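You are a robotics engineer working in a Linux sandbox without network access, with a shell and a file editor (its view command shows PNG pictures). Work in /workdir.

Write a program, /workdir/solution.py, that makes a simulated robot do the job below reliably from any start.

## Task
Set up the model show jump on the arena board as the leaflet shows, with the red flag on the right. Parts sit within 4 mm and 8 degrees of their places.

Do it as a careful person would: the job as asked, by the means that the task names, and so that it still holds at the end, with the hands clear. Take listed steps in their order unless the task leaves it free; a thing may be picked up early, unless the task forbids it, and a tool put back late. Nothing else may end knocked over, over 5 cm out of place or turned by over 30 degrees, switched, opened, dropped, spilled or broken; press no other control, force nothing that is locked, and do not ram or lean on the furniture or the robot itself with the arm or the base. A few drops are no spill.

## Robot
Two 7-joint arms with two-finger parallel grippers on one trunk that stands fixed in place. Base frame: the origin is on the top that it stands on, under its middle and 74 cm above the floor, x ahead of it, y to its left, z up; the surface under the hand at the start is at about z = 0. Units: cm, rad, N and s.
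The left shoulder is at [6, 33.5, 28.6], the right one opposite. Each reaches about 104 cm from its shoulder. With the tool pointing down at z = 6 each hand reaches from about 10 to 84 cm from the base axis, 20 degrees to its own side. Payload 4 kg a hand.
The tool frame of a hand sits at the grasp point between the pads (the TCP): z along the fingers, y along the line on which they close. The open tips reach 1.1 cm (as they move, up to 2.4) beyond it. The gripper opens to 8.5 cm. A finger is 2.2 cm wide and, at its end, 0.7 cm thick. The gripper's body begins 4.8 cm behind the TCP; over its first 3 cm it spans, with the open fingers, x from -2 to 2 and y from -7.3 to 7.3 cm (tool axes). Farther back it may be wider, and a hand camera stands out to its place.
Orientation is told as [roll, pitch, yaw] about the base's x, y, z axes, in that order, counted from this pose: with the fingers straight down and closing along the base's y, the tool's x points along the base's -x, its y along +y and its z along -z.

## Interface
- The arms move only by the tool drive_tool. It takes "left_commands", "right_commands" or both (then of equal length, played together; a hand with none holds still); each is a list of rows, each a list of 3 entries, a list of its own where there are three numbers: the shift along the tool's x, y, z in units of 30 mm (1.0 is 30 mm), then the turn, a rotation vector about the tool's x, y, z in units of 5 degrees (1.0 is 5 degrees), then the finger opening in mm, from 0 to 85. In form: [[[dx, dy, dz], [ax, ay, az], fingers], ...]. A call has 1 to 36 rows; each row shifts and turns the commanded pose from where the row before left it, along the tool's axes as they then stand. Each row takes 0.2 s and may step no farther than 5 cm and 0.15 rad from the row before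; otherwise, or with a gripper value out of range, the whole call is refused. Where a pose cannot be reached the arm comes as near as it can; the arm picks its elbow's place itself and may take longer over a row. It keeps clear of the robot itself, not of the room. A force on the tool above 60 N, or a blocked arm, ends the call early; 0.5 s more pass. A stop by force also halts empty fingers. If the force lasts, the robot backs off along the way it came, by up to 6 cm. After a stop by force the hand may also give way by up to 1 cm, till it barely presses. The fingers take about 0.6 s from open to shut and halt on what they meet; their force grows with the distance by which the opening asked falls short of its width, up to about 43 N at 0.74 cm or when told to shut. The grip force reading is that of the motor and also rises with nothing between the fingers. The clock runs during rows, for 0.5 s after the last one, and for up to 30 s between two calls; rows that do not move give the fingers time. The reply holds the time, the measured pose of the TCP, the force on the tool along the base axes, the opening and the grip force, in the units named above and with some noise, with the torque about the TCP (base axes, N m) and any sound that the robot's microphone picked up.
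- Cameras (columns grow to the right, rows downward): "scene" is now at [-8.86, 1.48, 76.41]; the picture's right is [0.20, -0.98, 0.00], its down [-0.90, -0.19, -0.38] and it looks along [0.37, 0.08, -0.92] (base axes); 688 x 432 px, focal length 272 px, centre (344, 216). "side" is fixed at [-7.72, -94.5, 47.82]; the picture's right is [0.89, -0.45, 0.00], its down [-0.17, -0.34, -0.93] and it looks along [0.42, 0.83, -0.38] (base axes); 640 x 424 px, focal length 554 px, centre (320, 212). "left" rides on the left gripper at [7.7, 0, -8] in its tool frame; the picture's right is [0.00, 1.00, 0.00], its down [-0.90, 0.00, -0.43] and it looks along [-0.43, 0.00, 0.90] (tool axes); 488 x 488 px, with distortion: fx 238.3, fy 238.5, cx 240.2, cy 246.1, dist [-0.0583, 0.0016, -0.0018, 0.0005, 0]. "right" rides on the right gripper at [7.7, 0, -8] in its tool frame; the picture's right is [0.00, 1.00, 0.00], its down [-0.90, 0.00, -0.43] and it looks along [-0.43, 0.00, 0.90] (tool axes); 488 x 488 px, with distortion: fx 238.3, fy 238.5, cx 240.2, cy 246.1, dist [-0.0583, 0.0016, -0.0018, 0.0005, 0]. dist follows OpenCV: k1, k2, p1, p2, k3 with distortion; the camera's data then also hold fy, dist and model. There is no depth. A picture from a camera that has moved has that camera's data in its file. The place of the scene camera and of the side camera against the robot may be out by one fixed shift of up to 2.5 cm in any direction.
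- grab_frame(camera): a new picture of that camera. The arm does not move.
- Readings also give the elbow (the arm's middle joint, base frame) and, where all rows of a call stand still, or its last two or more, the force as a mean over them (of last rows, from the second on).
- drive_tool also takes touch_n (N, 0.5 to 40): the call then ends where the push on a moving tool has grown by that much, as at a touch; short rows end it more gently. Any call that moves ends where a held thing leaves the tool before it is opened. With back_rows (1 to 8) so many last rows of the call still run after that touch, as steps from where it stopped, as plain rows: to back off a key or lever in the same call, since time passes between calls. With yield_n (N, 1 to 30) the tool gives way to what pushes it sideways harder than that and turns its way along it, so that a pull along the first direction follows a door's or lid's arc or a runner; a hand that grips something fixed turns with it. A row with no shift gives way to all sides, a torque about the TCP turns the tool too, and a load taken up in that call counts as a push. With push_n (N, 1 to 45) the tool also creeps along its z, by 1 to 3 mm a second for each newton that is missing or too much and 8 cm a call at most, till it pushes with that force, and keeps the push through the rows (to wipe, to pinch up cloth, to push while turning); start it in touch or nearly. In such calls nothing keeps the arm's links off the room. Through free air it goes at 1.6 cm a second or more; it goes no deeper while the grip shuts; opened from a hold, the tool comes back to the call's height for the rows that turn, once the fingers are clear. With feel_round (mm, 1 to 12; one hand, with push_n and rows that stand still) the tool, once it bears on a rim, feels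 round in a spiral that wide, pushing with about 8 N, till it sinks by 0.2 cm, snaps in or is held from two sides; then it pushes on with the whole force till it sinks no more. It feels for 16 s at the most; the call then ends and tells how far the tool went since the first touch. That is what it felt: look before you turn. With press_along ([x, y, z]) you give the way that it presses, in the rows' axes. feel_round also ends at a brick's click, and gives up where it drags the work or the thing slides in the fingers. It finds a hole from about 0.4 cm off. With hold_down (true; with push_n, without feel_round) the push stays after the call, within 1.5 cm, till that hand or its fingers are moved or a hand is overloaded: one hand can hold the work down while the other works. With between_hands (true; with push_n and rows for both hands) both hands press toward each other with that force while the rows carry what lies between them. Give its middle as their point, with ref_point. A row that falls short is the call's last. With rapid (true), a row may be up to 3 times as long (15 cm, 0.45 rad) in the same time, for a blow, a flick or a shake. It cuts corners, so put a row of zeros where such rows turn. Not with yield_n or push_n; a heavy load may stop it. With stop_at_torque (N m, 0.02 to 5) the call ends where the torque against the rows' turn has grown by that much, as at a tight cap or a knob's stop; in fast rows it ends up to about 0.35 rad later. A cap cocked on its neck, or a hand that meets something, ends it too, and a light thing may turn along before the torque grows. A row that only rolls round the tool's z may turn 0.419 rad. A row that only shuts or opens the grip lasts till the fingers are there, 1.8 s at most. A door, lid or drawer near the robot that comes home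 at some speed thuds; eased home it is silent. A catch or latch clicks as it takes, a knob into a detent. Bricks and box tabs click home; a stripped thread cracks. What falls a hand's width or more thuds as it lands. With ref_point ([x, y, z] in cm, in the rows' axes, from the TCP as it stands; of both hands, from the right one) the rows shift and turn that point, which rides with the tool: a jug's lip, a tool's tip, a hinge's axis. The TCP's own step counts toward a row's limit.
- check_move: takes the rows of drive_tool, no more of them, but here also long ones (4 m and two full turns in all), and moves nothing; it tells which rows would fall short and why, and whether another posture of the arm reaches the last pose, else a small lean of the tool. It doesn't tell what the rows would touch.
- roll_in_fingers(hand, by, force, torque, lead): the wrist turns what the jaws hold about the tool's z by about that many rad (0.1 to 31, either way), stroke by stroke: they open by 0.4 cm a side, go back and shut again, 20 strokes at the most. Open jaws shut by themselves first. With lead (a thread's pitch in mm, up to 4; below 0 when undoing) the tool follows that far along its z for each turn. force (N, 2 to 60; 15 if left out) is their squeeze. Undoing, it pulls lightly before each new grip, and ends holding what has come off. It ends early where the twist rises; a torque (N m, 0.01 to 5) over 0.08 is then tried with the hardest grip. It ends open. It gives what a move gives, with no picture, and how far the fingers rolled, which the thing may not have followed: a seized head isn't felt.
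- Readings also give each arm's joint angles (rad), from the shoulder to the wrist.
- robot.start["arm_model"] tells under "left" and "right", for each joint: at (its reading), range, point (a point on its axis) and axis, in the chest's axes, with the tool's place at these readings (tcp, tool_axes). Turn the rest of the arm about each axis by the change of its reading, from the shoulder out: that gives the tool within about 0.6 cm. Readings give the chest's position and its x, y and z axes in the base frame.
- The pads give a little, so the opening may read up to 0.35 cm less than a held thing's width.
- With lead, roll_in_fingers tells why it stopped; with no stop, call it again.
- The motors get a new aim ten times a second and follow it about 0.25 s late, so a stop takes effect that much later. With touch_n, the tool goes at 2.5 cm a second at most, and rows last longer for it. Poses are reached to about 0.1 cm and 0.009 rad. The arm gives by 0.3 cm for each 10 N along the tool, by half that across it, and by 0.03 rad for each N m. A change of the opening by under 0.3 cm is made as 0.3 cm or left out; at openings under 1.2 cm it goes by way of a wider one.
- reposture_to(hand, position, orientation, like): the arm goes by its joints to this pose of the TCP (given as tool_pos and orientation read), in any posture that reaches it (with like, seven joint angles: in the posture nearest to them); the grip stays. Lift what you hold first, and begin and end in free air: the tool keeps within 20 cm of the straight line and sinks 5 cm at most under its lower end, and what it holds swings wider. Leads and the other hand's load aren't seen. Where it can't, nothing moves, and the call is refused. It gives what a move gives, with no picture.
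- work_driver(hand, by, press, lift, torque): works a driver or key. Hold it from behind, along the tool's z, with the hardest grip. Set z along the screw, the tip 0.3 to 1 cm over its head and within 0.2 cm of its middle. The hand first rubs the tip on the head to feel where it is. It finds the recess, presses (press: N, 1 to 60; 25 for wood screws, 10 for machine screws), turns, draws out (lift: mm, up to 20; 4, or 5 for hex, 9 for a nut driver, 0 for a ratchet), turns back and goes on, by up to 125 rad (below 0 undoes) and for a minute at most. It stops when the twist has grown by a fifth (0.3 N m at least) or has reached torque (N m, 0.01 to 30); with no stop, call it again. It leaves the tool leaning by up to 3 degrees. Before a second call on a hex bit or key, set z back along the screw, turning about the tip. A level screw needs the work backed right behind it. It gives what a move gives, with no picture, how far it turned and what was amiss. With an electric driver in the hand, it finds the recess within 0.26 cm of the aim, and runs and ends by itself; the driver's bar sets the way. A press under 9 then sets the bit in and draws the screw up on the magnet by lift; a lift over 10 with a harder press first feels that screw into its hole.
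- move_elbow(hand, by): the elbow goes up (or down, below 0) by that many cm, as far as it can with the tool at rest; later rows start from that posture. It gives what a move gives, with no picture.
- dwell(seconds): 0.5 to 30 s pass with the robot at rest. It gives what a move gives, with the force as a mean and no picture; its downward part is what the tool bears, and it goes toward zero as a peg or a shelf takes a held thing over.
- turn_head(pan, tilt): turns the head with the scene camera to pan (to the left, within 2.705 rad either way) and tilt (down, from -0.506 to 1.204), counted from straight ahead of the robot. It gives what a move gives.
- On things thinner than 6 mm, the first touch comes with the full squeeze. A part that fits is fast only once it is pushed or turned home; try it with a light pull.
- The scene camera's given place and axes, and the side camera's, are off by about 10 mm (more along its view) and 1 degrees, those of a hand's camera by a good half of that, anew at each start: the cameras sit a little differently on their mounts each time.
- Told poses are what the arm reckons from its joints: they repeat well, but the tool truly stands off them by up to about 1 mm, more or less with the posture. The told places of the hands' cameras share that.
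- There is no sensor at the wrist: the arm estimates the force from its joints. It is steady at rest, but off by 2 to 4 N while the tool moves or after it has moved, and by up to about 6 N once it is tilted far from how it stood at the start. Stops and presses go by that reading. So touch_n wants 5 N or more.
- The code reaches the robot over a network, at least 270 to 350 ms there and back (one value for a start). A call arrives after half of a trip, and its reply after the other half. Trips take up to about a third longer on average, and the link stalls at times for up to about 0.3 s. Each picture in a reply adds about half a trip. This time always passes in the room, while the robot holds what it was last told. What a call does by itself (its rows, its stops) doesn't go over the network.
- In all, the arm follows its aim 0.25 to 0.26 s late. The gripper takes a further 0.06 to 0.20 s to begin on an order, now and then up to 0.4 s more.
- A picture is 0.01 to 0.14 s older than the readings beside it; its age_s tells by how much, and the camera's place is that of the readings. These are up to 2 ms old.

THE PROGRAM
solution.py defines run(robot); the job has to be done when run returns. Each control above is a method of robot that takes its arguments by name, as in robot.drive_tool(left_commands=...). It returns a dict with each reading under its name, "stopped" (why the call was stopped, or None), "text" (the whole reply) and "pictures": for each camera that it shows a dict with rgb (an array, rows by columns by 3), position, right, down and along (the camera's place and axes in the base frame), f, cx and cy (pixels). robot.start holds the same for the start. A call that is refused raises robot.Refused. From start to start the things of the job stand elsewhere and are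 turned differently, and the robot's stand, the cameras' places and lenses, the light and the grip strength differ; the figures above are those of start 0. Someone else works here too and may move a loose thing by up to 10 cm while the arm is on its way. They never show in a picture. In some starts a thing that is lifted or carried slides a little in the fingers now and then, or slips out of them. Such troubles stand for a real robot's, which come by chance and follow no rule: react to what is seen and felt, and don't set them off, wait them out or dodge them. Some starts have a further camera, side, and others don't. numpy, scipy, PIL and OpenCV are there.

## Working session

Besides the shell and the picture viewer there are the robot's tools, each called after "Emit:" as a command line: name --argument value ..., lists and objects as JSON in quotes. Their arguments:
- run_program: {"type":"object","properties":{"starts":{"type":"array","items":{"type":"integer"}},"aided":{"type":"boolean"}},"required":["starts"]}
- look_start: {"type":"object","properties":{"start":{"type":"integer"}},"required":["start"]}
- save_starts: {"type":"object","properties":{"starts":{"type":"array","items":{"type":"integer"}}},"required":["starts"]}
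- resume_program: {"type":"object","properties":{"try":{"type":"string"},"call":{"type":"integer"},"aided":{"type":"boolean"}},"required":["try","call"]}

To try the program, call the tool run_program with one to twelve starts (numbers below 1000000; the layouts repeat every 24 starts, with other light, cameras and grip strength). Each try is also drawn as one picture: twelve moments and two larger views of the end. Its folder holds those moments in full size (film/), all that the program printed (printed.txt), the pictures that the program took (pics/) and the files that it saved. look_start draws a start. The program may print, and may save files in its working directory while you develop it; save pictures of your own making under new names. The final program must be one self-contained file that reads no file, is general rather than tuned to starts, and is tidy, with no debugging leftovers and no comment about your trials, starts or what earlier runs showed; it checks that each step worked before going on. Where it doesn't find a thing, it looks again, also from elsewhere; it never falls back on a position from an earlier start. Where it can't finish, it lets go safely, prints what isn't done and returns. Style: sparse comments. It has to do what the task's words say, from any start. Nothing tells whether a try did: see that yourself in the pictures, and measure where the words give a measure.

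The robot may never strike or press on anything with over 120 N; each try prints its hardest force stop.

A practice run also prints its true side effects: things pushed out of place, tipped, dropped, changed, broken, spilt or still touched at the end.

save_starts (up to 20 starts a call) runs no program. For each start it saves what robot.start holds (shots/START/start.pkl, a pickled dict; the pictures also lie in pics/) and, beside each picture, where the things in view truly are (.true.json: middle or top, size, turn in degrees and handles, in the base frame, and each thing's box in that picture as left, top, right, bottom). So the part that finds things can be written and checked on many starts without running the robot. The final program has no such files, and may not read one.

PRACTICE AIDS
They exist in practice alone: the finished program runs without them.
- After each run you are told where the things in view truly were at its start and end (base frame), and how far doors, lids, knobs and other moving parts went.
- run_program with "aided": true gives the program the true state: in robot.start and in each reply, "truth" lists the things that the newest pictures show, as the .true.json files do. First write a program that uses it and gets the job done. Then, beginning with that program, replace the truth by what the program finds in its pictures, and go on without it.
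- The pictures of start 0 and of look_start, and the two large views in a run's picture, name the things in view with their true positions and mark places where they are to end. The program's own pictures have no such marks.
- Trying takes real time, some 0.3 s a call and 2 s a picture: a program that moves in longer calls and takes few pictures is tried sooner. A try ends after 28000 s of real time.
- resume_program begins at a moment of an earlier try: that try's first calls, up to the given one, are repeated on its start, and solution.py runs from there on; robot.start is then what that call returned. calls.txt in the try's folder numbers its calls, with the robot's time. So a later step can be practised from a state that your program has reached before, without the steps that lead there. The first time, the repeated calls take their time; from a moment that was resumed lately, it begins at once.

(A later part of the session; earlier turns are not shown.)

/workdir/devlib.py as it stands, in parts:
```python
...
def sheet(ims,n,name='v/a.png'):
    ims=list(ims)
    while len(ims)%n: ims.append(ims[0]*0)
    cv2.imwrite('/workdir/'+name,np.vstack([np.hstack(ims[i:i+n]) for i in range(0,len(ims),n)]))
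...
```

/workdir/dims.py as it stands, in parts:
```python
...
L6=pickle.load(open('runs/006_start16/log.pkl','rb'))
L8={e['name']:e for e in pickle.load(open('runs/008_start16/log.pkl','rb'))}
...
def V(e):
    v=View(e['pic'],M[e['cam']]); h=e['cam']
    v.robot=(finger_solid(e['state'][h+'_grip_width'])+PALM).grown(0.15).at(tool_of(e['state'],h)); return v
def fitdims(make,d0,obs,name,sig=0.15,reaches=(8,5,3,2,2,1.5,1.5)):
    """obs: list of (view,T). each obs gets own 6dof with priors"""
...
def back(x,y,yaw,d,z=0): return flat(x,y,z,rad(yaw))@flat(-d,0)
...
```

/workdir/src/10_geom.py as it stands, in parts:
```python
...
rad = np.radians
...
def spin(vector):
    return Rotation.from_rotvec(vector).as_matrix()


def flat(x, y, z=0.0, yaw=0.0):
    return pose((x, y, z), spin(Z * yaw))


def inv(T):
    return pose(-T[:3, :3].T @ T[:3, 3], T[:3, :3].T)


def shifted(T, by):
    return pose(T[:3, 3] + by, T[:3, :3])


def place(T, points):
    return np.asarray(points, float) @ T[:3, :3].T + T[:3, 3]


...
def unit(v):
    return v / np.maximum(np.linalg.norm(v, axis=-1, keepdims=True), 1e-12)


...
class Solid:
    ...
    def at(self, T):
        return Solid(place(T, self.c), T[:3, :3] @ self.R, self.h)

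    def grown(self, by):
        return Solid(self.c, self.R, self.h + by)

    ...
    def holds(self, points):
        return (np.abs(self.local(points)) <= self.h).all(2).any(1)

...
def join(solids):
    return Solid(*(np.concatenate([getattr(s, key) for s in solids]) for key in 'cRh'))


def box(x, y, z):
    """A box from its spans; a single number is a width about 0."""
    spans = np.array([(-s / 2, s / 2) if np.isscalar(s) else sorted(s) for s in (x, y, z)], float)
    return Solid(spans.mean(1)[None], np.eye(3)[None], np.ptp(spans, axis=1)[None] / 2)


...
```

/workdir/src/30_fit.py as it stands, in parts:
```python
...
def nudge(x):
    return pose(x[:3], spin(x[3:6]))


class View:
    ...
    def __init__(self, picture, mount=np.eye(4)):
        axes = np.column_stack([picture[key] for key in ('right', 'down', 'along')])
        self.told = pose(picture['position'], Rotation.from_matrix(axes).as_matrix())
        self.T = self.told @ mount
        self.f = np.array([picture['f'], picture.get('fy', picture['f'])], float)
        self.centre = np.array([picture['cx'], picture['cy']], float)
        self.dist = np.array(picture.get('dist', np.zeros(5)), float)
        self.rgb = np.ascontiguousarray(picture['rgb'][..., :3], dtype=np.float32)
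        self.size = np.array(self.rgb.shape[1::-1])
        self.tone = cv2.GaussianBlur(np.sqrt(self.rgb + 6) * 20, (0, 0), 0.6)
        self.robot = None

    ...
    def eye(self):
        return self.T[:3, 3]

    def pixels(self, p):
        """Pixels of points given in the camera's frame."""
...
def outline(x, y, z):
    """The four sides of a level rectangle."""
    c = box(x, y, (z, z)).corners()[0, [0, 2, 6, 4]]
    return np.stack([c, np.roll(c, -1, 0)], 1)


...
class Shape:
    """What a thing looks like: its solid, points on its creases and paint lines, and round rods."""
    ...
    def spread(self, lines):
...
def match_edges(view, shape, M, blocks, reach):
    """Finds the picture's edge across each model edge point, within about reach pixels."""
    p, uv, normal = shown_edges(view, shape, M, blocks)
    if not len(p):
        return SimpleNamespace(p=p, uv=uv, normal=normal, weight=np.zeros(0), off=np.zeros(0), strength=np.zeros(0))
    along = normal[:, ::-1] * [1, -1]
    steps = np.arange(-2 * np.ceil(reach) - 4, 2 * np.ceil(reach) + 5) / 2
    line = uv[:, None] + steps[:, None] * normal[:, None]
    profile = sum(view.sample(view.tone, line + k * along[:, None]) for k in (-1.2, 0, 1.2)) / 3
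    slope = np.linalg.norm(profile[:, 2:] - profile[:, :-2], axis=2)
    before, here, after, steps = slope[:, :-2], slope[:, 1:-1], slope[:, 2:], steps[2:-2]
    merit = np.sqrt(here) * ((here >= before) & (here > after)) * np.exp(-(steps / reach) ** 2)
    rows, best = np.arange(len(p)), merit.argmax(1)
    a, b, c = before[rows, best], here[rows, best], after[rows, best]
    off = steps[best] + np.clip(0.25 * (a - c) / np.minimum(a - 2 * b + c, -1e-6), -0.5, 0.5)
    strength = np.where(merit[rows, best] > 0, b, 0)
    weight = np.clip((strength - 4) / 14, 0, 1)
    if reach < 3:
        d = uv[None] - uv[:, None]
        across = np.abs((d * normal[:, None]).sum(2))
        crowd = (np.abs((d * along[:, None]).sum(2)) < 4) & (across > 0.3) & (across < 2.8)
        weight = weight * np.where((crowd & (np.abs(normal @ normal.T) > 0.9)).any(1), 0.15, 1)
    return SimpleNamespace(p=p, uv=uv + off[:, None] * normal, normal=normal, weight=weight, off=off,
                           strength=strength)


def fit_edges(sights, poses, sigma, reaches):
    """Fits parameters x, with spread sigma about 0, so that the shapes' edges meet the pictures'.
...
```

View /workdir/v/a.png

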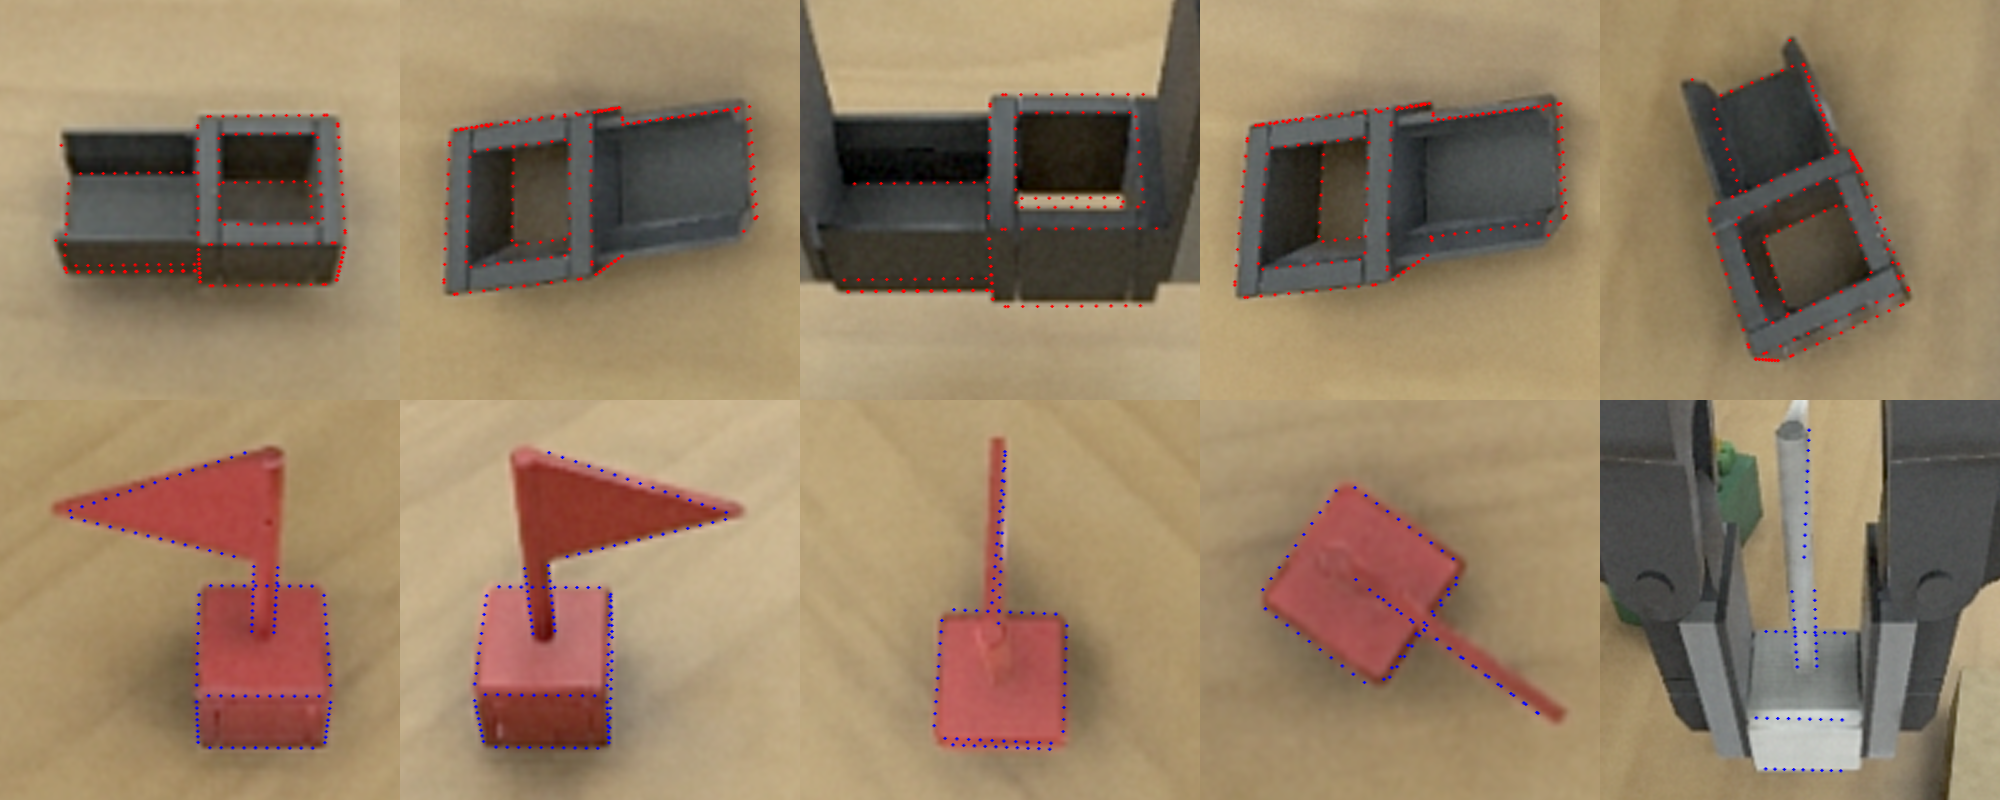

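View /workdir/v/b.png

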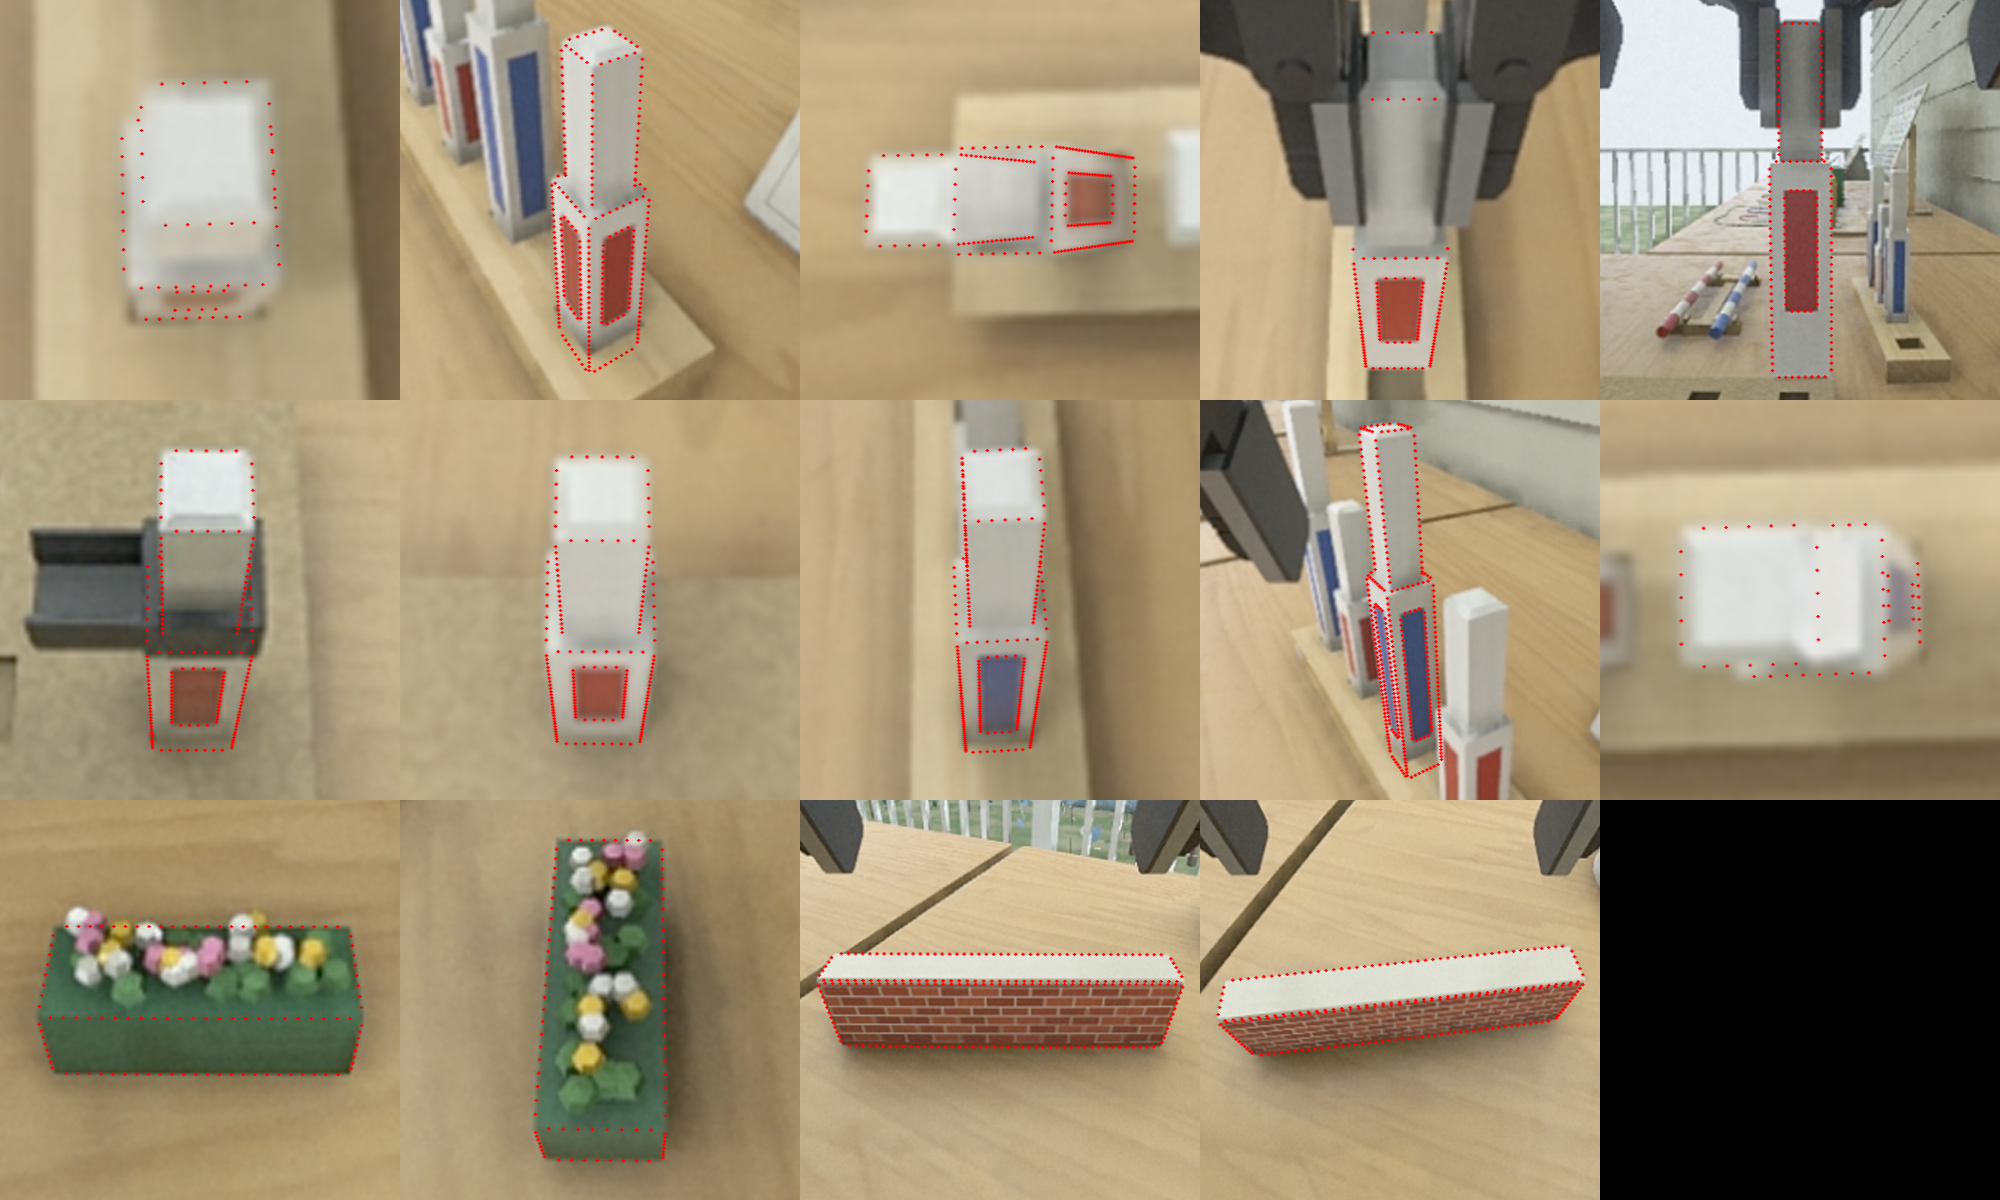

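```bash
cd /workdir && cat > m3.py <<'E'
from dims import *
import dims
def board(sw=2.1,wl=18.2,ww=2.4,pl=6.2,pw=2.4,bl=33,bw=18):
    lines=[outline(bl,bw,1.8),outline(wl,ww,1.8)]
    for s in (1,-1):
        lines+=[outline((s*13.5-sw/2,s*13.5+sw/2),(y-sw/2,y+sw/2),1.8) for y in (0,6.2)]
        lines+=[outline((s*5-pl/2,s*5+pl/2),(-5.5-pw/2,-5.5+pw/2),1.8)]
    return Shape(box(bl,bw,(0,1.79)),0.4,creased=box(1,1,1).at(flat(0,0,0.9)),lines=np.vstack(lines))
B=flat(31,2,0,rad(-90))
for pw in (0.5,1.0,2.0):
    def VV(e):
        v=V(e); v.tone=cv2.GaussianBlur(((v.rgb+6)/150)**pw*150/pw*0.8,(0,0),0.6); return v
    print('power',pw)
    fitdims(board,dict(sw=2.1,wl=18.2,ww=2.4,pl=6.2,pw=2.4,bl=33,bw=18),[(VV(L6[i]),B) for i in (0,1,2,3,4,5,11,12,13,14)],'boardR')
    fitdims(board,dict(sw=2.1,wl=18.2,ww=2.4,pl=6.2,pw=2.4,bl=33,bw=18),[(VV(L6[i]),B) for i in range(27,32)],'boardL')
    S=flat(46.9,24.05,.5,rad(-88))
    fitdims(std,dict(w=2,sh=7.5,pw=1.4,top=12.05,a=1.1,lo=2.3,hi=6.4),[(VV(L6[i]),S) for i in (37,38,39)]+[(VV(L8['held_std']),shifted(S,5.05*Z)),(VV(L8['foot']),flat(38,2,10.9+.2))],'short')
    C=back(31.5,-33.7,-86,1.05)
    fitdims(cup,dict(o=2.18,i=1.55,h=1.6,l=3.19,co=1.9,ci=1.4,ch=1.25,f=.25),[(VV(L8['pre_cup']),C),(VV(L8['pre_cup']),back(41.3,-37.2,103,1.05)),(VV(L8['held_cup']),shifted(C,3.07*Z)),(VV(L8['held_cup']),back(41.3,-37.2,103,1.05)),(VV(L8['held_flag']),back(44.6,-5.9,-56,1.05))],'cup',sig=0.08)
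    fitdims(plant,dict(l=6,w=2.2,h=2.2),[(VV(L6[i]),flat(48.4,-18.9,0,rad(-99))) for i in (23,24)],'planter')
    fitdims(wall,dict(l=18,w=2.2,h=5,c=4.75),[(VV(L6[i]),flat(24.5,-47.5,0,rad(117))) for i in (25,26)],'wall')
# per-view free 6dof against the board: camera offsets
sh=board(2.07,18.15,2.35,6.15,2.35)
for i in (0,1,2,3,4,5,11,12,13,14,27,28,29,30,31):
    v=V(L6[i]); r=fit_edges([(v,sh,v.robot)],lambda x:[inv(v.T)@B@nudge(x)],[.3,.3,.3,.01,.01,.01],[5,3,2,2,1.5])
    print(i,v.eye.round(1),r.x[:3].round(2),np.degrees(r.x[3:]).round(2),r.spread[:3].round(2),np.round(r.score,2))
E
python3 m3.py
```

```text
power 0.5
boardR sw=2.060(0.004) wl=18.130(0.011) ww=2.336(0.003) pl=6.131(0.008) pw=2.330(0.005) bl=32.998(0.008) bw=17.981(0.005)
boardL sw=2.025(0.006) wl=18.130(0.018) ww=2.346(0.007) pl=6.129(0.013) pw=2.337(0.008) bl=32.991(0.012) bw=17.982(0.008)
short w=2.032(0.007) sh=7.441(0.025) pw=1.423(0.008) top=11.980(0.026) a=1.053(0.008) lo=2.364(0.022) hi=6.470(0.025)
cup o=2.185(0.006) i=1.534(0.005) h=1.598(0.011) l=3.224(0.012) co=1.888(0.014) ci=1.675(0.015) ch=1.348(0.022) f=0.319(0.036)
planter l=6.105(0.020) w=2.239(0.011) h=2.049(0.021)
wall l=18.234(0.039) w=2.250(0.017) h=4.850(0.020) c=4.645(0.028)
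power 1.0
boardR sw=2.070(0.004) wl=18.136(0.011) ww=2.341(0.003) pl=6.135(0.008) pw=2.336(0.005) bl=32.994(0.008) bw=17.975(0.005)
boardL sw=2.048(0.006) wl=18.139(0.018) ww=2.356(0.007) pl=6.138(0.013) pw=2.346(0.009) bl=32.982(0.012) bw=17.973(0.008)
short w=2.028(0.007) sh=7.434(0.024) pw=1.417(0.008) top=11.978(0.026) a=1.080(0.008) lo=2.357(0.021) hi=6.474(0.025)
cup o=2.186(0.006) i=1.542(0.006) h=1.619(0.011) l=3.221(0.010) co=1.768(0.012) ci=1.312(0.019) ch=1.302(0.015) f=0.345(0.038)
planter l=6.112(0.020) w=2.243(0.013) h=2.049(0.023)
wall l=18.298(0.041) w=2.074(0.015) h=5.007(0.022) c=4.660(0.022)
power 2.0
boardR sw=2.087(0.004) wl=18.151(0.011) ww=2.351(0.003) pl=6.145(0.008) pw=2.347(0.005) bl=32.990(0.009) bw=17.967(0.005)
boardL sw=2.086(0.006) wl=18.160(0.018) ww=2.373(0.006) pl=6.151(0.013) pw=2.362(0.009) bl=32.967(0.013) bw=17.956(0.008)
short w=2.028(0.007) sh=7.426(0.025) pw=1.413(0.009) top=11.978(0.026) a=1.111(0.008) lo=2.342(0.021) hi=6.485(0.025)
cup o=2.209(0.007) i=1.559(0.009) h=1.579(0.016) l=3.228(0.012) co=1.914(0.014) ci=1.361(0.041) ch=1.396(0.021) f=0.308(0.049)
planter l=6.110(0.023) w=2.261(0.020) h=2.068(0.030)
wall l=18.300(0.052) w=2.055(0.011) h=5.029(0.033) c=5.027(0.033)
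0 [22.9  1.6 28.3] [ 0.12 -0.08  0.04] [-0.11 -0.15 -0.23] [0.02 0.01 0.02] [0.99]
1 [31.4 -5.5 26.4] [ 0.11 -0.13  0.07] [-0.15 -0.14 -0.27] [0.01 0.01 0.02] [0.9]
2 [33.7  2.4 27.4] [ 0.11 -0.09  0.08] [-0.03 -0.24 -0.23] [0.02 0.01 0.02] [0.93]
3 [30.6  9.5 26.4] [ 0.14 -0.11  0.06] [ 0.01 -0.19 -0.24] [0.01 0.01 0.02] [0.91]
4 [30.2  3.3 23.4] [ 0.08 -0.08  0.09] [-0.02 -0.15 -0.32] [0.02 0.01 0.02] [0.89]
5 [42.2  2.4 20.3] [ 0.11 -0.1   0.1 ] [-0.01 -0.3  -0.12] [0.02 0.01 0.01] [0.77]
11 [ 34.4 -16.9  15.4] [ 0.04 -0.13  0.09] [-0.29 -0.09 -0.21] [0.01 0.01 0.01] [0.95]
12 [33.6 -6.3 15.5] [ 0.08 -0.05  0.07] [-0.08 -0.18 -0.28] [0.01 0.01 0.03] [0.96]
13 [34.4 -3.5 14.9] [ 0.07 -0.11  0.09] [-0.04 -0.22 -0.19] [0.01 0.01 0.02] [0.81]
14 [28.4 -6.8 16.1] [ 0.07 -0.09  0.08] [-0.18 -0.13 -0.27] [0.01 0.01 0.01] [0.93]
27 [23.   2.2 29.1] [ 0.04 -0.02 -0.06] [-0.09 -0.01 -0.1 ] [0.02 0.01 0.02] [0.98]
28 [30.8 -5.4 27.2] [ 0.03 -0.02 -0.02] [-0.05  0.03 -0.09] [0.01 0.01 0.02] [0.86]
29 [33.6  1.8 28.1] [ 0.01 -0.04 -0.01] [ 0.   -0.07 -0.07] [0.02 0.01 0.02] [0.85]
30 [31.2  9.4 27.2] [ 0.03 -0.01 -0.05] [ 0.14 -0.05 -0.11] [0.01 0.01 0.02] [0.89]
31 [42.4  1.8 21.1] [ 0.02  0.01 -0.02] [ 0.18 -0.11 -0.02] [0.02 0.01 0.02] [0.78]
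```

```bash
cd /workdir
cat > c1.py <<'E'
from devlib import *
def feats(rgb):
    rgb=cv2.GaussianBlur(rgb.astype(np.float32),(0,0),0.7)+4
    L=np.log(rgb); u,v=L[...,0]-L[...,1],L[...,2]-L[...,1]
    wood=(u>0.15)&(u<0.5)&(v<-0.25)&(L[...,1]>4.2)
    return u-np.median(u[wood]),v-np.median(v[wood]),L[...,1]-np.median(L[...,1][wood]),np.median(u[wood]),np.median(v[wood]),np.exp(np.median(L[...,1][wood])),wood.mean()
ims=[]
for s in range(24):
    d=pickle.load(open(f'shots/{s}/start.pkl','rb'))
    print(s,end=' ')
    for c in ('scene','left','right'):
        f=feats(d['pictures'][c]['rgb']); print(np.round(f[3:],2),end=' ')
        if c=='scene' and s in (2,7,8):
            ims+=[cv2.applyColorMap(np.clip(128+f[0]*400,0,255).astype(np.uint8),cv2.COLORMAP_TURBO),cv2.applyColorMap(np.clip(100+f[1]*250,0,255).astype(np.uint8),cv2.COLORMAP_TURBO),cv2.applyColorMap(np.clip(160+f[2]*110,0,255).astype(np.uint8),cv2.COLORMAP_TURBO)]
    print()
sheet(ims,3)
E
python3 c1.py
```

```text
0 [  0.23  -0.52 149.31   0.36] [  0.22  -0.43 175.62   0.42] [  0.23  -0.43 174.81   0.5 ] 
1 [  0.23  -0.44 143.86   0.41] [  0.23  -0.36 176.12   0.52] [  0.2   -0.37 187.06   0.52] 
2 [  0.17  -0.43 146.93   0.25] [  0.19  -0.43 136.27   0.27] [  0.22  -0.36 165.59   0.43] 
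3 [  0.22  -0.45 137.61   0.45] [  0.21  -0.39 165.8    0.37] [  0.22  -0.39 174.95   0.51] 
4 [  0.24  -0.5  129.84   0.49] [  0.18  -0.37 142.83   0.4 ] [  0.2   -0.38 148.56   0.47] 
5 [  0.24  -0.45 131.09   0.43] [  0.21  -0.43 151.76   0.65] [  0.22  -0.39 167.64   0.58] 
6 [  0.17  -0.38 144.23   0.3 ] [  0.22  -0.38 174.7    0.55] [  0.21  -0.34 170.87   0.44] 
7 [  0.24  -0.42 161.99   0.36] [  0.22  -0.36 140.19   0.43] [  0.22  -0.38 173.37   0.41] 
8 [  0.23  -0.45 119.47   0.41] [  0.23  -0.4  157.17   0.51] [  0.22  -0.4  166.35   0.52] 
9 [  0.25  -0.45 139.44   0.41] [  0.21  -0.39 161.79   0.34] [  0.22  -0.41 155.57   0.51] 
10 [  0.22  -0.43 136.84   0.38] [  0.22  -0.37 163.36   0.5 ] [  0.21  -0.4  149.22   0.51] 
11 [  0.24  -0.41 139.96   0.38] [  0.19  -0.37 154.96   0.49] [  0.19  -0.37 149.04   0.41] 
12 [  0.2   -0.42 157.51   0.38] [  0.19  -0.39 167.23   0.31] [  0.18  -0.39 165.11   0.3 ] 
13 [  0.25  -0.47 131.15   0.5 ] [  0.21  -0.39 162.49   0.57] [  0.23  -0.43 171.61   0.57] 
14 [  0.23  -0.43 172.13   0.3 ] [  0.21  -0.44 166.85   0.36] [  0.2   -0.43 202.23   0.19] 
15 [  0.17  -0.37 162.79   0.24] [  0.22  -0.38 163.24   0.34] [  0.16  -0.34 142.4    0.12] 
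16 [  0.18  -0.42 126.49   0.37] [  0.19  -0.4  163.35   0.42] [  0.18  -0.43 126.25   0.39] 
17 [  0.26  -0.5  152.39   0.46] [  0.23  -0.44 183.4    0.54] [  0.24  -0.42 173.12   0.61] 
18 [  0.24  -0.44 130.74   0.5 ] [  0.22  -0.43 134.4    0.44] [  0.21  -0.4  160.21   0.49] 
19 [  0.22  -0.38 167.1    0.4 ] [  0.18  -0.37 179.06   0.37] [  0.19  -0.38 167.23   0.33] 
20 [  0.23  -0.44 124.39   0.37] [  0.21  -0.4  164.42   0.39] [  0.21  -0.41 154.28   0.53] 
21 [  0.25  -0.48 162.63   0.5 ] [  0.22  -0.41 178.12   0.58] [  0.22  -0.42 189.57   0.53] 
22 [  0.21  -0.43 137.69   0.47] [  0.22  -0.39 158.01   0.47] [  0.16  -0.42 157.32   0.08] 
23 [  0.21  -0.4  144.7    0.51] [  0.2   -0.34 168.42   0.63] [  0.23  -0.39 167.7    0.46] 
```

View /workdir/v/a.png

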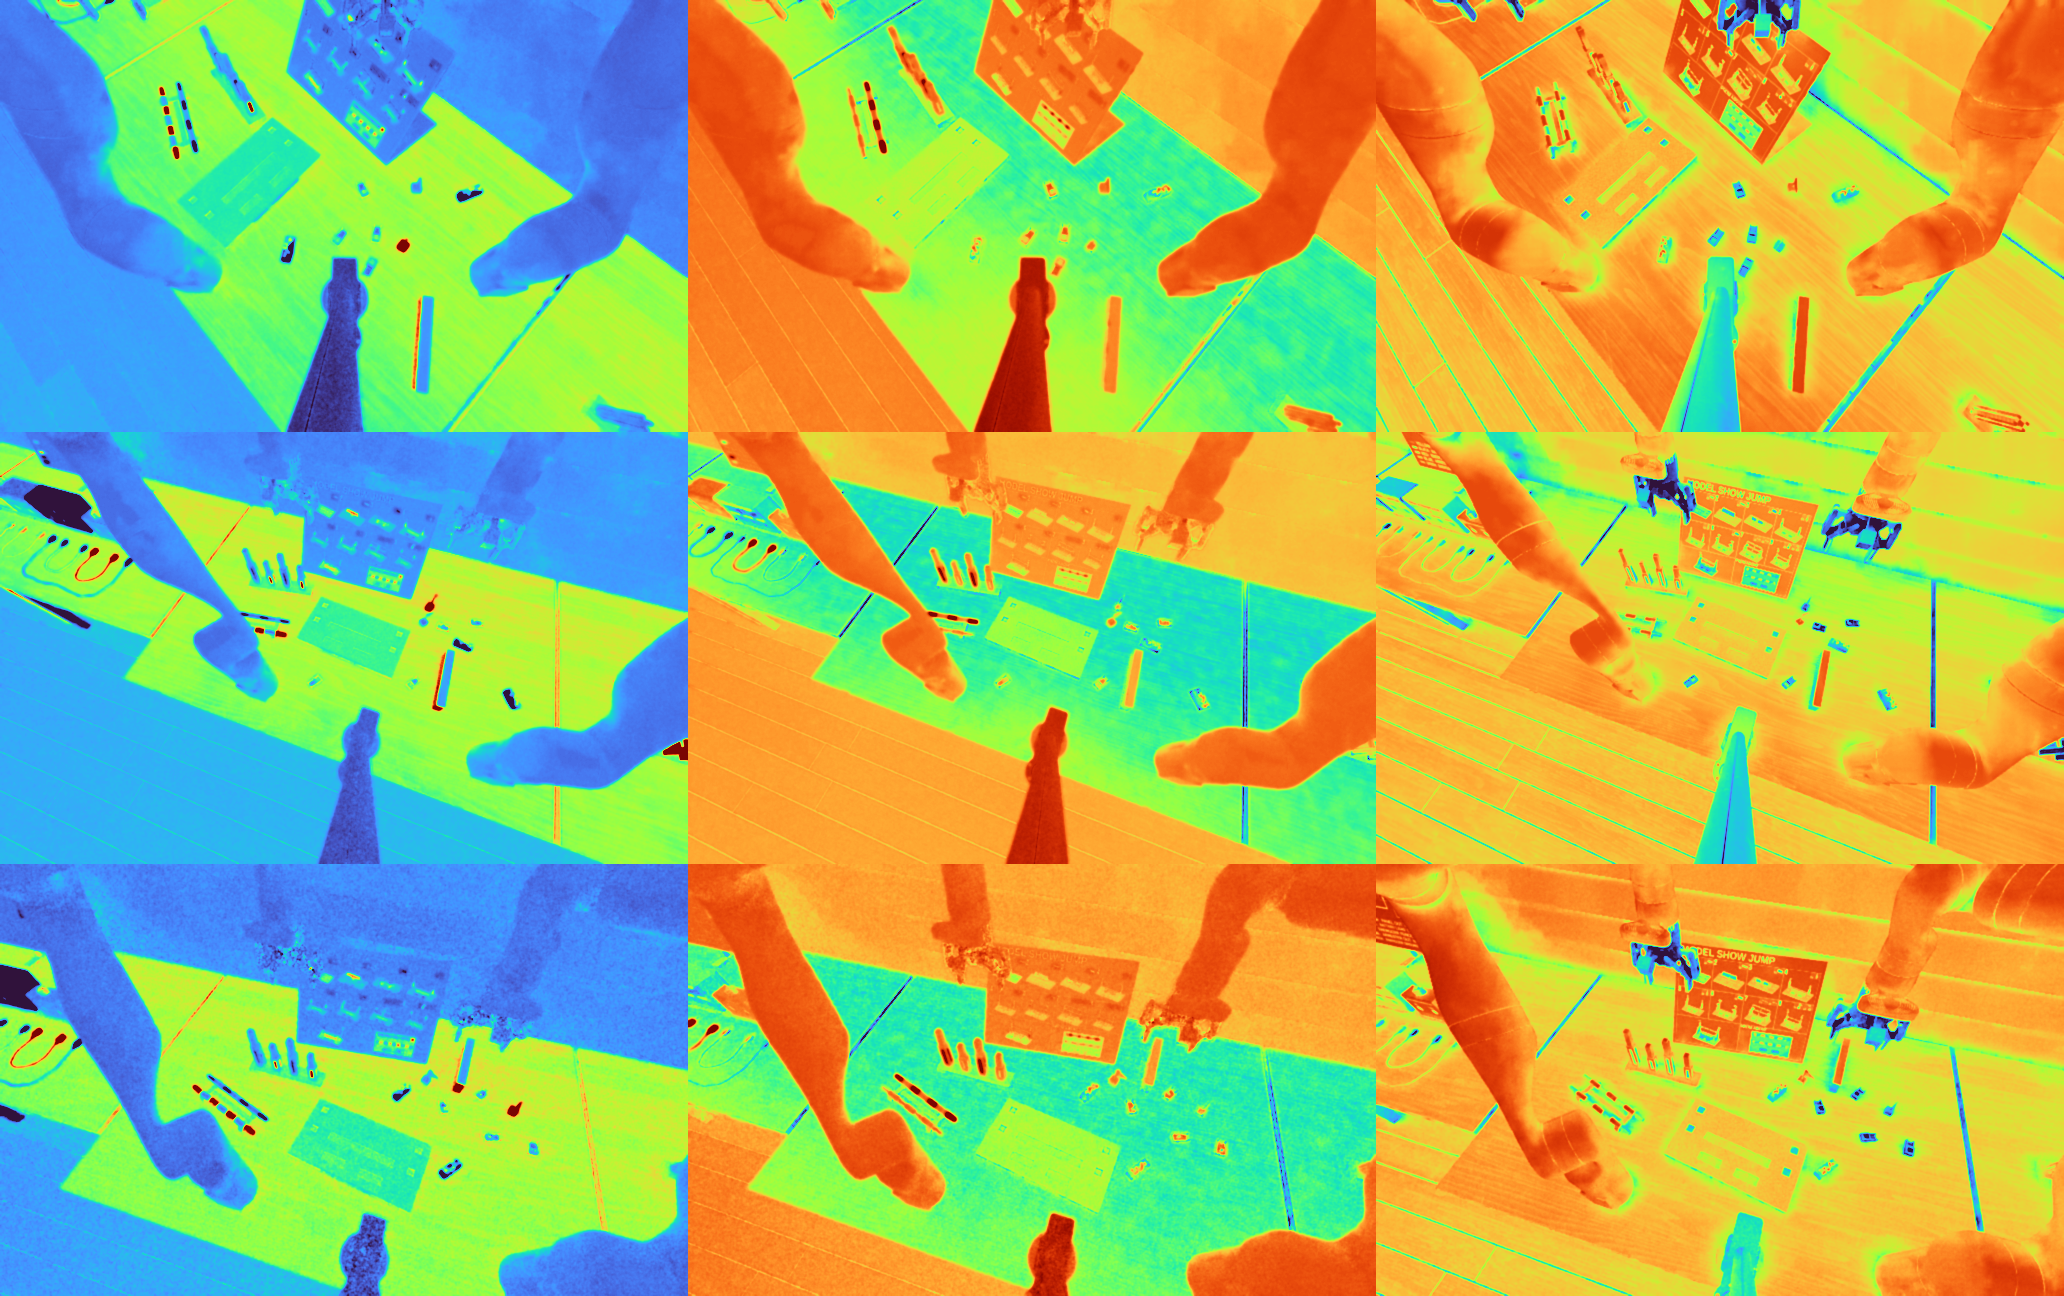

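```bash
cd /workdir && python3 - <<'E'
import re
s=open('src/30_fit.py').read()
s=s.replace("self.tone = cv2.GaussianBlur(np.sqrt(self.rgb + 6) * 20, (0, 0), 0.6)","self.tone = cv2.GaussianBlur(self.rgb, (0, 0), 0.6)")
s=s.replace("""    slope = np.linalg.norm(profile[:, 2:] - profile[:, :-2], axis=2)
""","""    slope = np.linalg.norm(profile[:, 2:] - profile[:, :-2], axis=2)
    slope *= 10 / np.sqrt(profile.mean((1, 2)) + 15)[:, None]
""")
open('src/30_fit.py','w').write(s)
E
cat > src/40_kinds.py <<'E'


# ---------------------------------------------------------------- the things of the job

BOARD_TOP, SOCKET_FLOOR, RECESS_FLOOR, RACK_FLOOR, CRADLE_AXIS = 1.8, 0.6, 1.5, 0.5, 1.8
SOCKET_X, SOCKET_Y, PLANTER_AT = 13.5, {'short': 0.0, 'tall': 6.2}, (5.0, -5.5)
SHOULDER, POST_TOP = {'short': 7.5, 'tall': 10.5}, {'short': 12.2, 'tall': 16.2}
QUARTERS = [flat(0, 0, 0, k * np.pi / 2) for k in range(4)]
UPRIGHT, OVERTURNED = [np.eye(3)], [spin(X * np.pi)]
ON_FACE, ON_END = ([spin(axis * s * np.pi / 2) for s in (1, -1)] for axis in (X, Y))


def grip(at, across, width, depth, cost=0.0):
    """Pads on both sides of a point; the tips pass it by depth."""
    return SimpleNamespace(at=np.array(at, float), across=across, width=width, depth=depth, cost=cost)


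class Kind:
    """A sort of thing: its shape, colours, ways to rest, grips, and the turns that leave it alike."""

    def __init__(self, name, shape, coats, key, anchors, rests=UPRIGHT, grips=(), alike=QUARTERS[:1],
                 levels=(), bulk=None, step=0.45):
        self.name, self.shape, self.key, self.anchors = name, shape, key, np.array(anchors, float)
        self.rests, self.grips, self.alike, self.levels = rests, grips, alike, levels
        self.solid = shape.solid if bulk is None else bulk
        corners = self.solid.corners().reshape(-1, 3)
        self.middle = (corners.min(0) + corners.max(0)) / 2
        self.radius = np.linalg.norm(corners - self.middle, axis=1).max()
        self.skin(coats, step)

    def skin(self, coats, step):
        """Points on the surface with their outward areas and colours; a later coat covers an earlier."""
        points, areas = [], []
        body = coats[0][1]
        for c, R, h in zip(body.c, body.R, body.h):
            counts = np.ceil(2 * h / step).astype(int)
            for axis, side in itertools.product(range(3), (1, -1)):
                spans = [[side] if k == axis else (2 * np.arange(n) + 1) / n - 1 for k, n in enumerate(counts)]
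                face = np.array(list(itertools.product(*spans))) * h @ R.T + c
                points.append(face)
                areas.append(np.tile(side * R[:, axis] * 4 * h.prod() / h[axis] / len(face), (len(face), 1)))
        points, areas = np.vstack(points), np.vstack(areas)
        bare = ~body.holds(points + 0.02 * unit(areas))
        self.points, self.areas = points[bare], areas[bare]
        self.colours = np.zeros(bare.sum(), int)
        for colour, solid in coats:
            self.colours[solid.grown(0.01).holds(self.points)] = COLOURS.index(colour)

    def floor(self, R):
        """How far the origin is above the lowest point when turned by R."""
        return -(self.shape.solid.corners().reshape(-1, 3) @ R[2]).min()


def make_board():
    lines = [outline(33, 18, BOARD_TOP), outline(18.16, 2.36, BOARD_TOP)]
    for s in (1, -1):
        lines += [outline(2.09, 2.09, BOARD_TOP) + (s * SOCKET_X, y, 0) for y in SOCKET_Y.values()]
        lines += [outline(6.16, 2.36, BOARD_TOP) + (s * PLANTER_AT[0], PLANTER_AT[1], 0)]
    solid = box(33, 18, (0, BOARD_TOP))
    sockets = join([box(2.2, 2.2, (1.7, 1.9)).at(flat(s * SOCKET_X, y)) for s in (1, -1) for y in SOCKET_Y.values()])
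    return Kind('board', Shape(solid, 0.45, box(1, 1, (0.5, 1)), np.vstack(lines)),
                [('board', solid), ('black', sockets)], 'board', [(0, 0, BOARD_TOP)], step=1.5)


def make_wall():
    solid = box(18, 2.2, (0, 5))
    grips = [grip((x, 0, 3.4), Y, 2.2, 0.9, 0.12 * abs(x)) for x in (0, 3, -3, 6, -6)]
    grips += [grip((x, 0, 2.5), Z, 5.0, 0.8, 1 + 0.1 * abs(x)) for x in (0, 4, -4, 7, -7)]
    return Kind('wall', Shape(solid, 0.4), [('red', solid), ('white', box(19, 3, (4.7, 6)))], 'white',
                [(0, 0, 5)], UPRIGHT + ON_FACE + ON_END + OVERTURNED, grips, QUARTERS[::2], step=0.9)


def make_planter():
    solid = box(6, 2.2, (0, 2.03))
    return Kind('planter', Shape(solid, 0.25), [('green', solid), ('flowers', box(5.2, 1.4, (1.9, 3)))], 'green',
                [(0, 0, 1.3)], UPRIGHT + ON_FACE + ON_END + OVERTURNED,
                [grip((0, 0, 1.2), X, 6.0, 0.6), grip((0, 0, 1.2), Y, 2.2, 0.6, 0.5)], QUARTERS[::2],
                bulk=solid + box(5.6, 1.8, (2, 3.1)))


def make_standard(size, colour):
    shoulder, top = SHOULDER[size], POST_TOP[size]
    solid = box(2, 2, (0, shoulder - 0.03)) + box(1.4, 1.4, (shoulder - 0.5, top - 0.2))
    panel = np.array([(1, -0.55, 2.35), (1, 0.55, 2.35), (1, 0.55, shoulder - 1.03), (1, -0.55, shoulder - 1.03)])
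    lines = np.vstack([place(T, np.stack([panel, np.roll(panel, -1, 0)], 1)) for T in QUARTERS])
    paint = join([box(2.1, 1.1, (2.35, shoulder - 1)).at(T) for T in QUARTERS[:2]])
    grips = [grip((0, 0, top - 1.9), axis, 1.4, 1.1) for axis in (X, Y)]
    grips += [grip((0, 0, shoulder - 1.6), axis, 2.0, 0.7, 1.0) for axis in (X, Y)]
    return Kind(size + ' standard', Shape(solid, 0.25, lines=lines), [('white', solid), (colour, paint)], colour,
                [(0, 0, shoulder / 2 + 0.7)], UPRIGHT + ON_FACE[:1], grips, QUARTERS, [RACK_FLOOR],
                bulk=solid + box(1.2, 1.2, (top - 1, top)), step=0.5)


def make_cup():
    sleeve = [box((0.775, 1.09), 2.18, (0, 1.6)).at(T) for T in QUARTERS]
    cradle = [box((1, 3.2), (s * 0.7, s * 0.93), (0, 1.35)) for s in (1, -1)] + [box((1, 3.2), 1.86, (0, 0.3))]
    solid = join(sleeve + cradle)
    return Kind('cup', Shape(solid, 0.2), [('black', solid)], 'black', [(1.0, 0, 0.8)],
                UPRIGHT + ON_FACE + ON_END + OVERTURNED,
                [grip((1.055, 0, 0.8), X, 4.29, 0.55), grip((0, 0, 0.8), Y, 2.18, 0.55, 0.2)],
                bulk=box(2.18, 2.18, (0, 1.6)) + box((1, 3.2), 1.86, (0, 1.35)), step=0.55)


def make_pole(colour):
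    core = box(24.5, 0.84, 0.84)
    rings = [[(x, 0.6 * np.cos(a), 0.6 * np.sin(a)), (x, 0.6 * np.cos(a + 0.4), 0.6 * np.sin(a + 0.4))]
             for x in np.arange(8) * 3.5 - 12.25 for a in np.arange(0, 6.2, 0.4)]
    solid = box(24.5, 1.2, 1.2)
    stripes = join([box(3.5, 2, 2).at(flat(x, 0)) for x in (-7, 0, 7)])
    shape = Shape(core, 0.4, box(1, 0.1, 0.1), rings, [((-12.25, 0, 0), (12.25, 0, 0), 0.6)])
    grips = [grip((x, 0, 0), Y, 1.2, 0.75, 0.3 * abs(x)) for x in (0, 2.5, -2.5, 5, -5)]
    kind = Kind(colour + ' pole', shape, [(colour, core), ('white', stripes)], colour, [(3.5, 0, 0), (10.5, 0, 0)],
                grips=grips, alike=QUARTERS[::2], levels=[CRADLE_AXIS - 0.6], bulk=solid, step=0.9)
    kind.floor = lambda R: 0.6
    return kind


def make_flag(colour):
    cap = box(2.09, 2.09, (0, 1.68))
    cloth = [box((0, x), 0.16, (4.8 - h, 4.8 + h)) for x, h in ((0.9, 0.8), (1.7, 0.45), (2.5, 0.15))]
    hem = [[(0.2, 0, 6.02), (3.0, 0, 4.76)], [(0.3, 0, 3.7), (3.0, 0, 4.72)]]
    shape = Shape(cap, 0.2, lines=hem, rods=[((0, 0, 1.7), (0, 0, 3.7), 0.175)])
    bulk = join([cap, box(0.4, 0.4, (1, 6)), box((0, 1.5), 0.2, (3.6, 6)), box((1.5, 3), 0.2, (4.1, 5.4))])
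    return Kind(colour + ' flag', shape, [(colour, join([cap, box(0.3, 0.3, (1, 6))] + cloth))], colour,
                [(0.2, 0, 1.8)], UPRIGHT + ON_FACE + ON_END[1:],
                [grip((0, 0, 0.9), Y, 2.09, 0.6), grip((0, 0, 0.9), X, 2.09, 0.6, 0.5)], bulk=bulk, step=0.55)


COLOURS = ('red', 'green', 'blue', 'white', 'black', 'board', 'table', 'flowers')
BOARD, WALL, PLANTER, CUP = make_board(), make_wall(), make_planter(), make_cup()
STANDARD = {'short': make_standard('short', 'red'), 'tall': make_standard('tall', 'blue')}
POLE = {'short': make_pole('red'), 'tall': make_pole('blue')}
FLAG = {1: make_flag('red'), -1: make_flag('white')}
KIT = {WALL: 1, PLANTER: 2, STANDARD['short']: 2, STANDARD['tall']: 2, CUP: 4,
       POLE['short']: 1, POLE['tall']: 1, FLAG[1]: 1, FLAG[-1]: 1}
E
cat > src/50_spot.py <<'E'


# ---------------------------------------------------------------- spotting things by colour and shape

def ramp(x, low, high):
    return np.clip((x - low) / (high - low), 0, 1)


def colour_maps(rgb, bench):
    """How well each pixel fits each of COLOURS, judged against the wood among the bench pixels."""
    log = np.log(cv2.GaussianBlur(rgb, (0, 0), 0.7) + 4)
    u, v, light = log[..., 0] - log[..., 1], log[..., 2] - log[..., 1], log[..., 1]
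    wood = (u > 0.08) & (u < 0.42) & (v < -0.2) & (light > 4)
    wood = wood & bench if (wood & bench).sum() > 2000 else wood
    if not wood.any():
        return np.zeros(rgb.shape[:2] + (len(COLOURS),), np.float32)
    u, v = u - np.median(u[wood]), v - np.median(v[wood])
    near = [cv2.blur(cv2.blur(a.astype(np.float32), (61, 61)), (61, 61)) for a in (light * wood, wood)]
    light = light - (near[0] + 0.02 * np.median(light[wood])) / (near[1] + 0.02)
    red = ramp(u, 0.08, 0.24)
    blue = ramp(v, 0.5, 0.7) * ramp(-u, 0.27, 0.42)
    green = ramp(-u, 0.3, 0.45) * (1 - ramp(v, 0.4, 0.55))
    plain = (1 - red) * (1 - blue) * (1 - green)
    grey = ramp(v - u, 0.28, 0.44)
    white = plain * grey * ramp(light, -0.6, -0.3)
    black = plain * ramp(-light + 0.4 * ramp(v - u, 0.1, 0.4), 0.6, 0.9)
    timber = plain * (1 - grey) * (1 - black)
    pale = ramp(-cv2.GaussianBlur(u + 0.25 * v, (0, 0), 1.2), 0.02, 0.045)
    return np.dstack([red, green, blue, white, black, timber * pale, timber * (1 - pale), 0.75 + 0 * u]).astype(np.float32)
E
cat > c2.py <<'E'
from devlib import *
pal=np.array([(0,0,255),(0,200,0),(255,60,0),(255,255,255),(255,0,255),(0,200,200),(40,70,100)],float)
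def show(rgb):
    m=colour_maps(rgb.astype(np.float32),True)[...,:7]
    return np.clip(m@pal,0,255).astype(np.uint8)
ims=[]
for s in (2,7,8,15,6,14,20,13,22):
    d=pickle.load(open(f'shots/{s}/start.pkl','rb'))
    ims.append(show(d['pictures']['scene']['rgb']))
sheet(ims,3)
L8=pickle.load(open('runs/008_start16/log.pkl','rb'));L6=pickle.load(open('runs/006_start16/log.pkl','rb'))
sheet([show(e['pic']['rgb'])[::-1,::-1] for e in [L8[i] for i in (0,3,7,9,11,12)]+[L6[i] for i in (0,2,20,23,25,38)]],4,'v/b.png')
E
python3 c2.py
```

```text
(no output)
```

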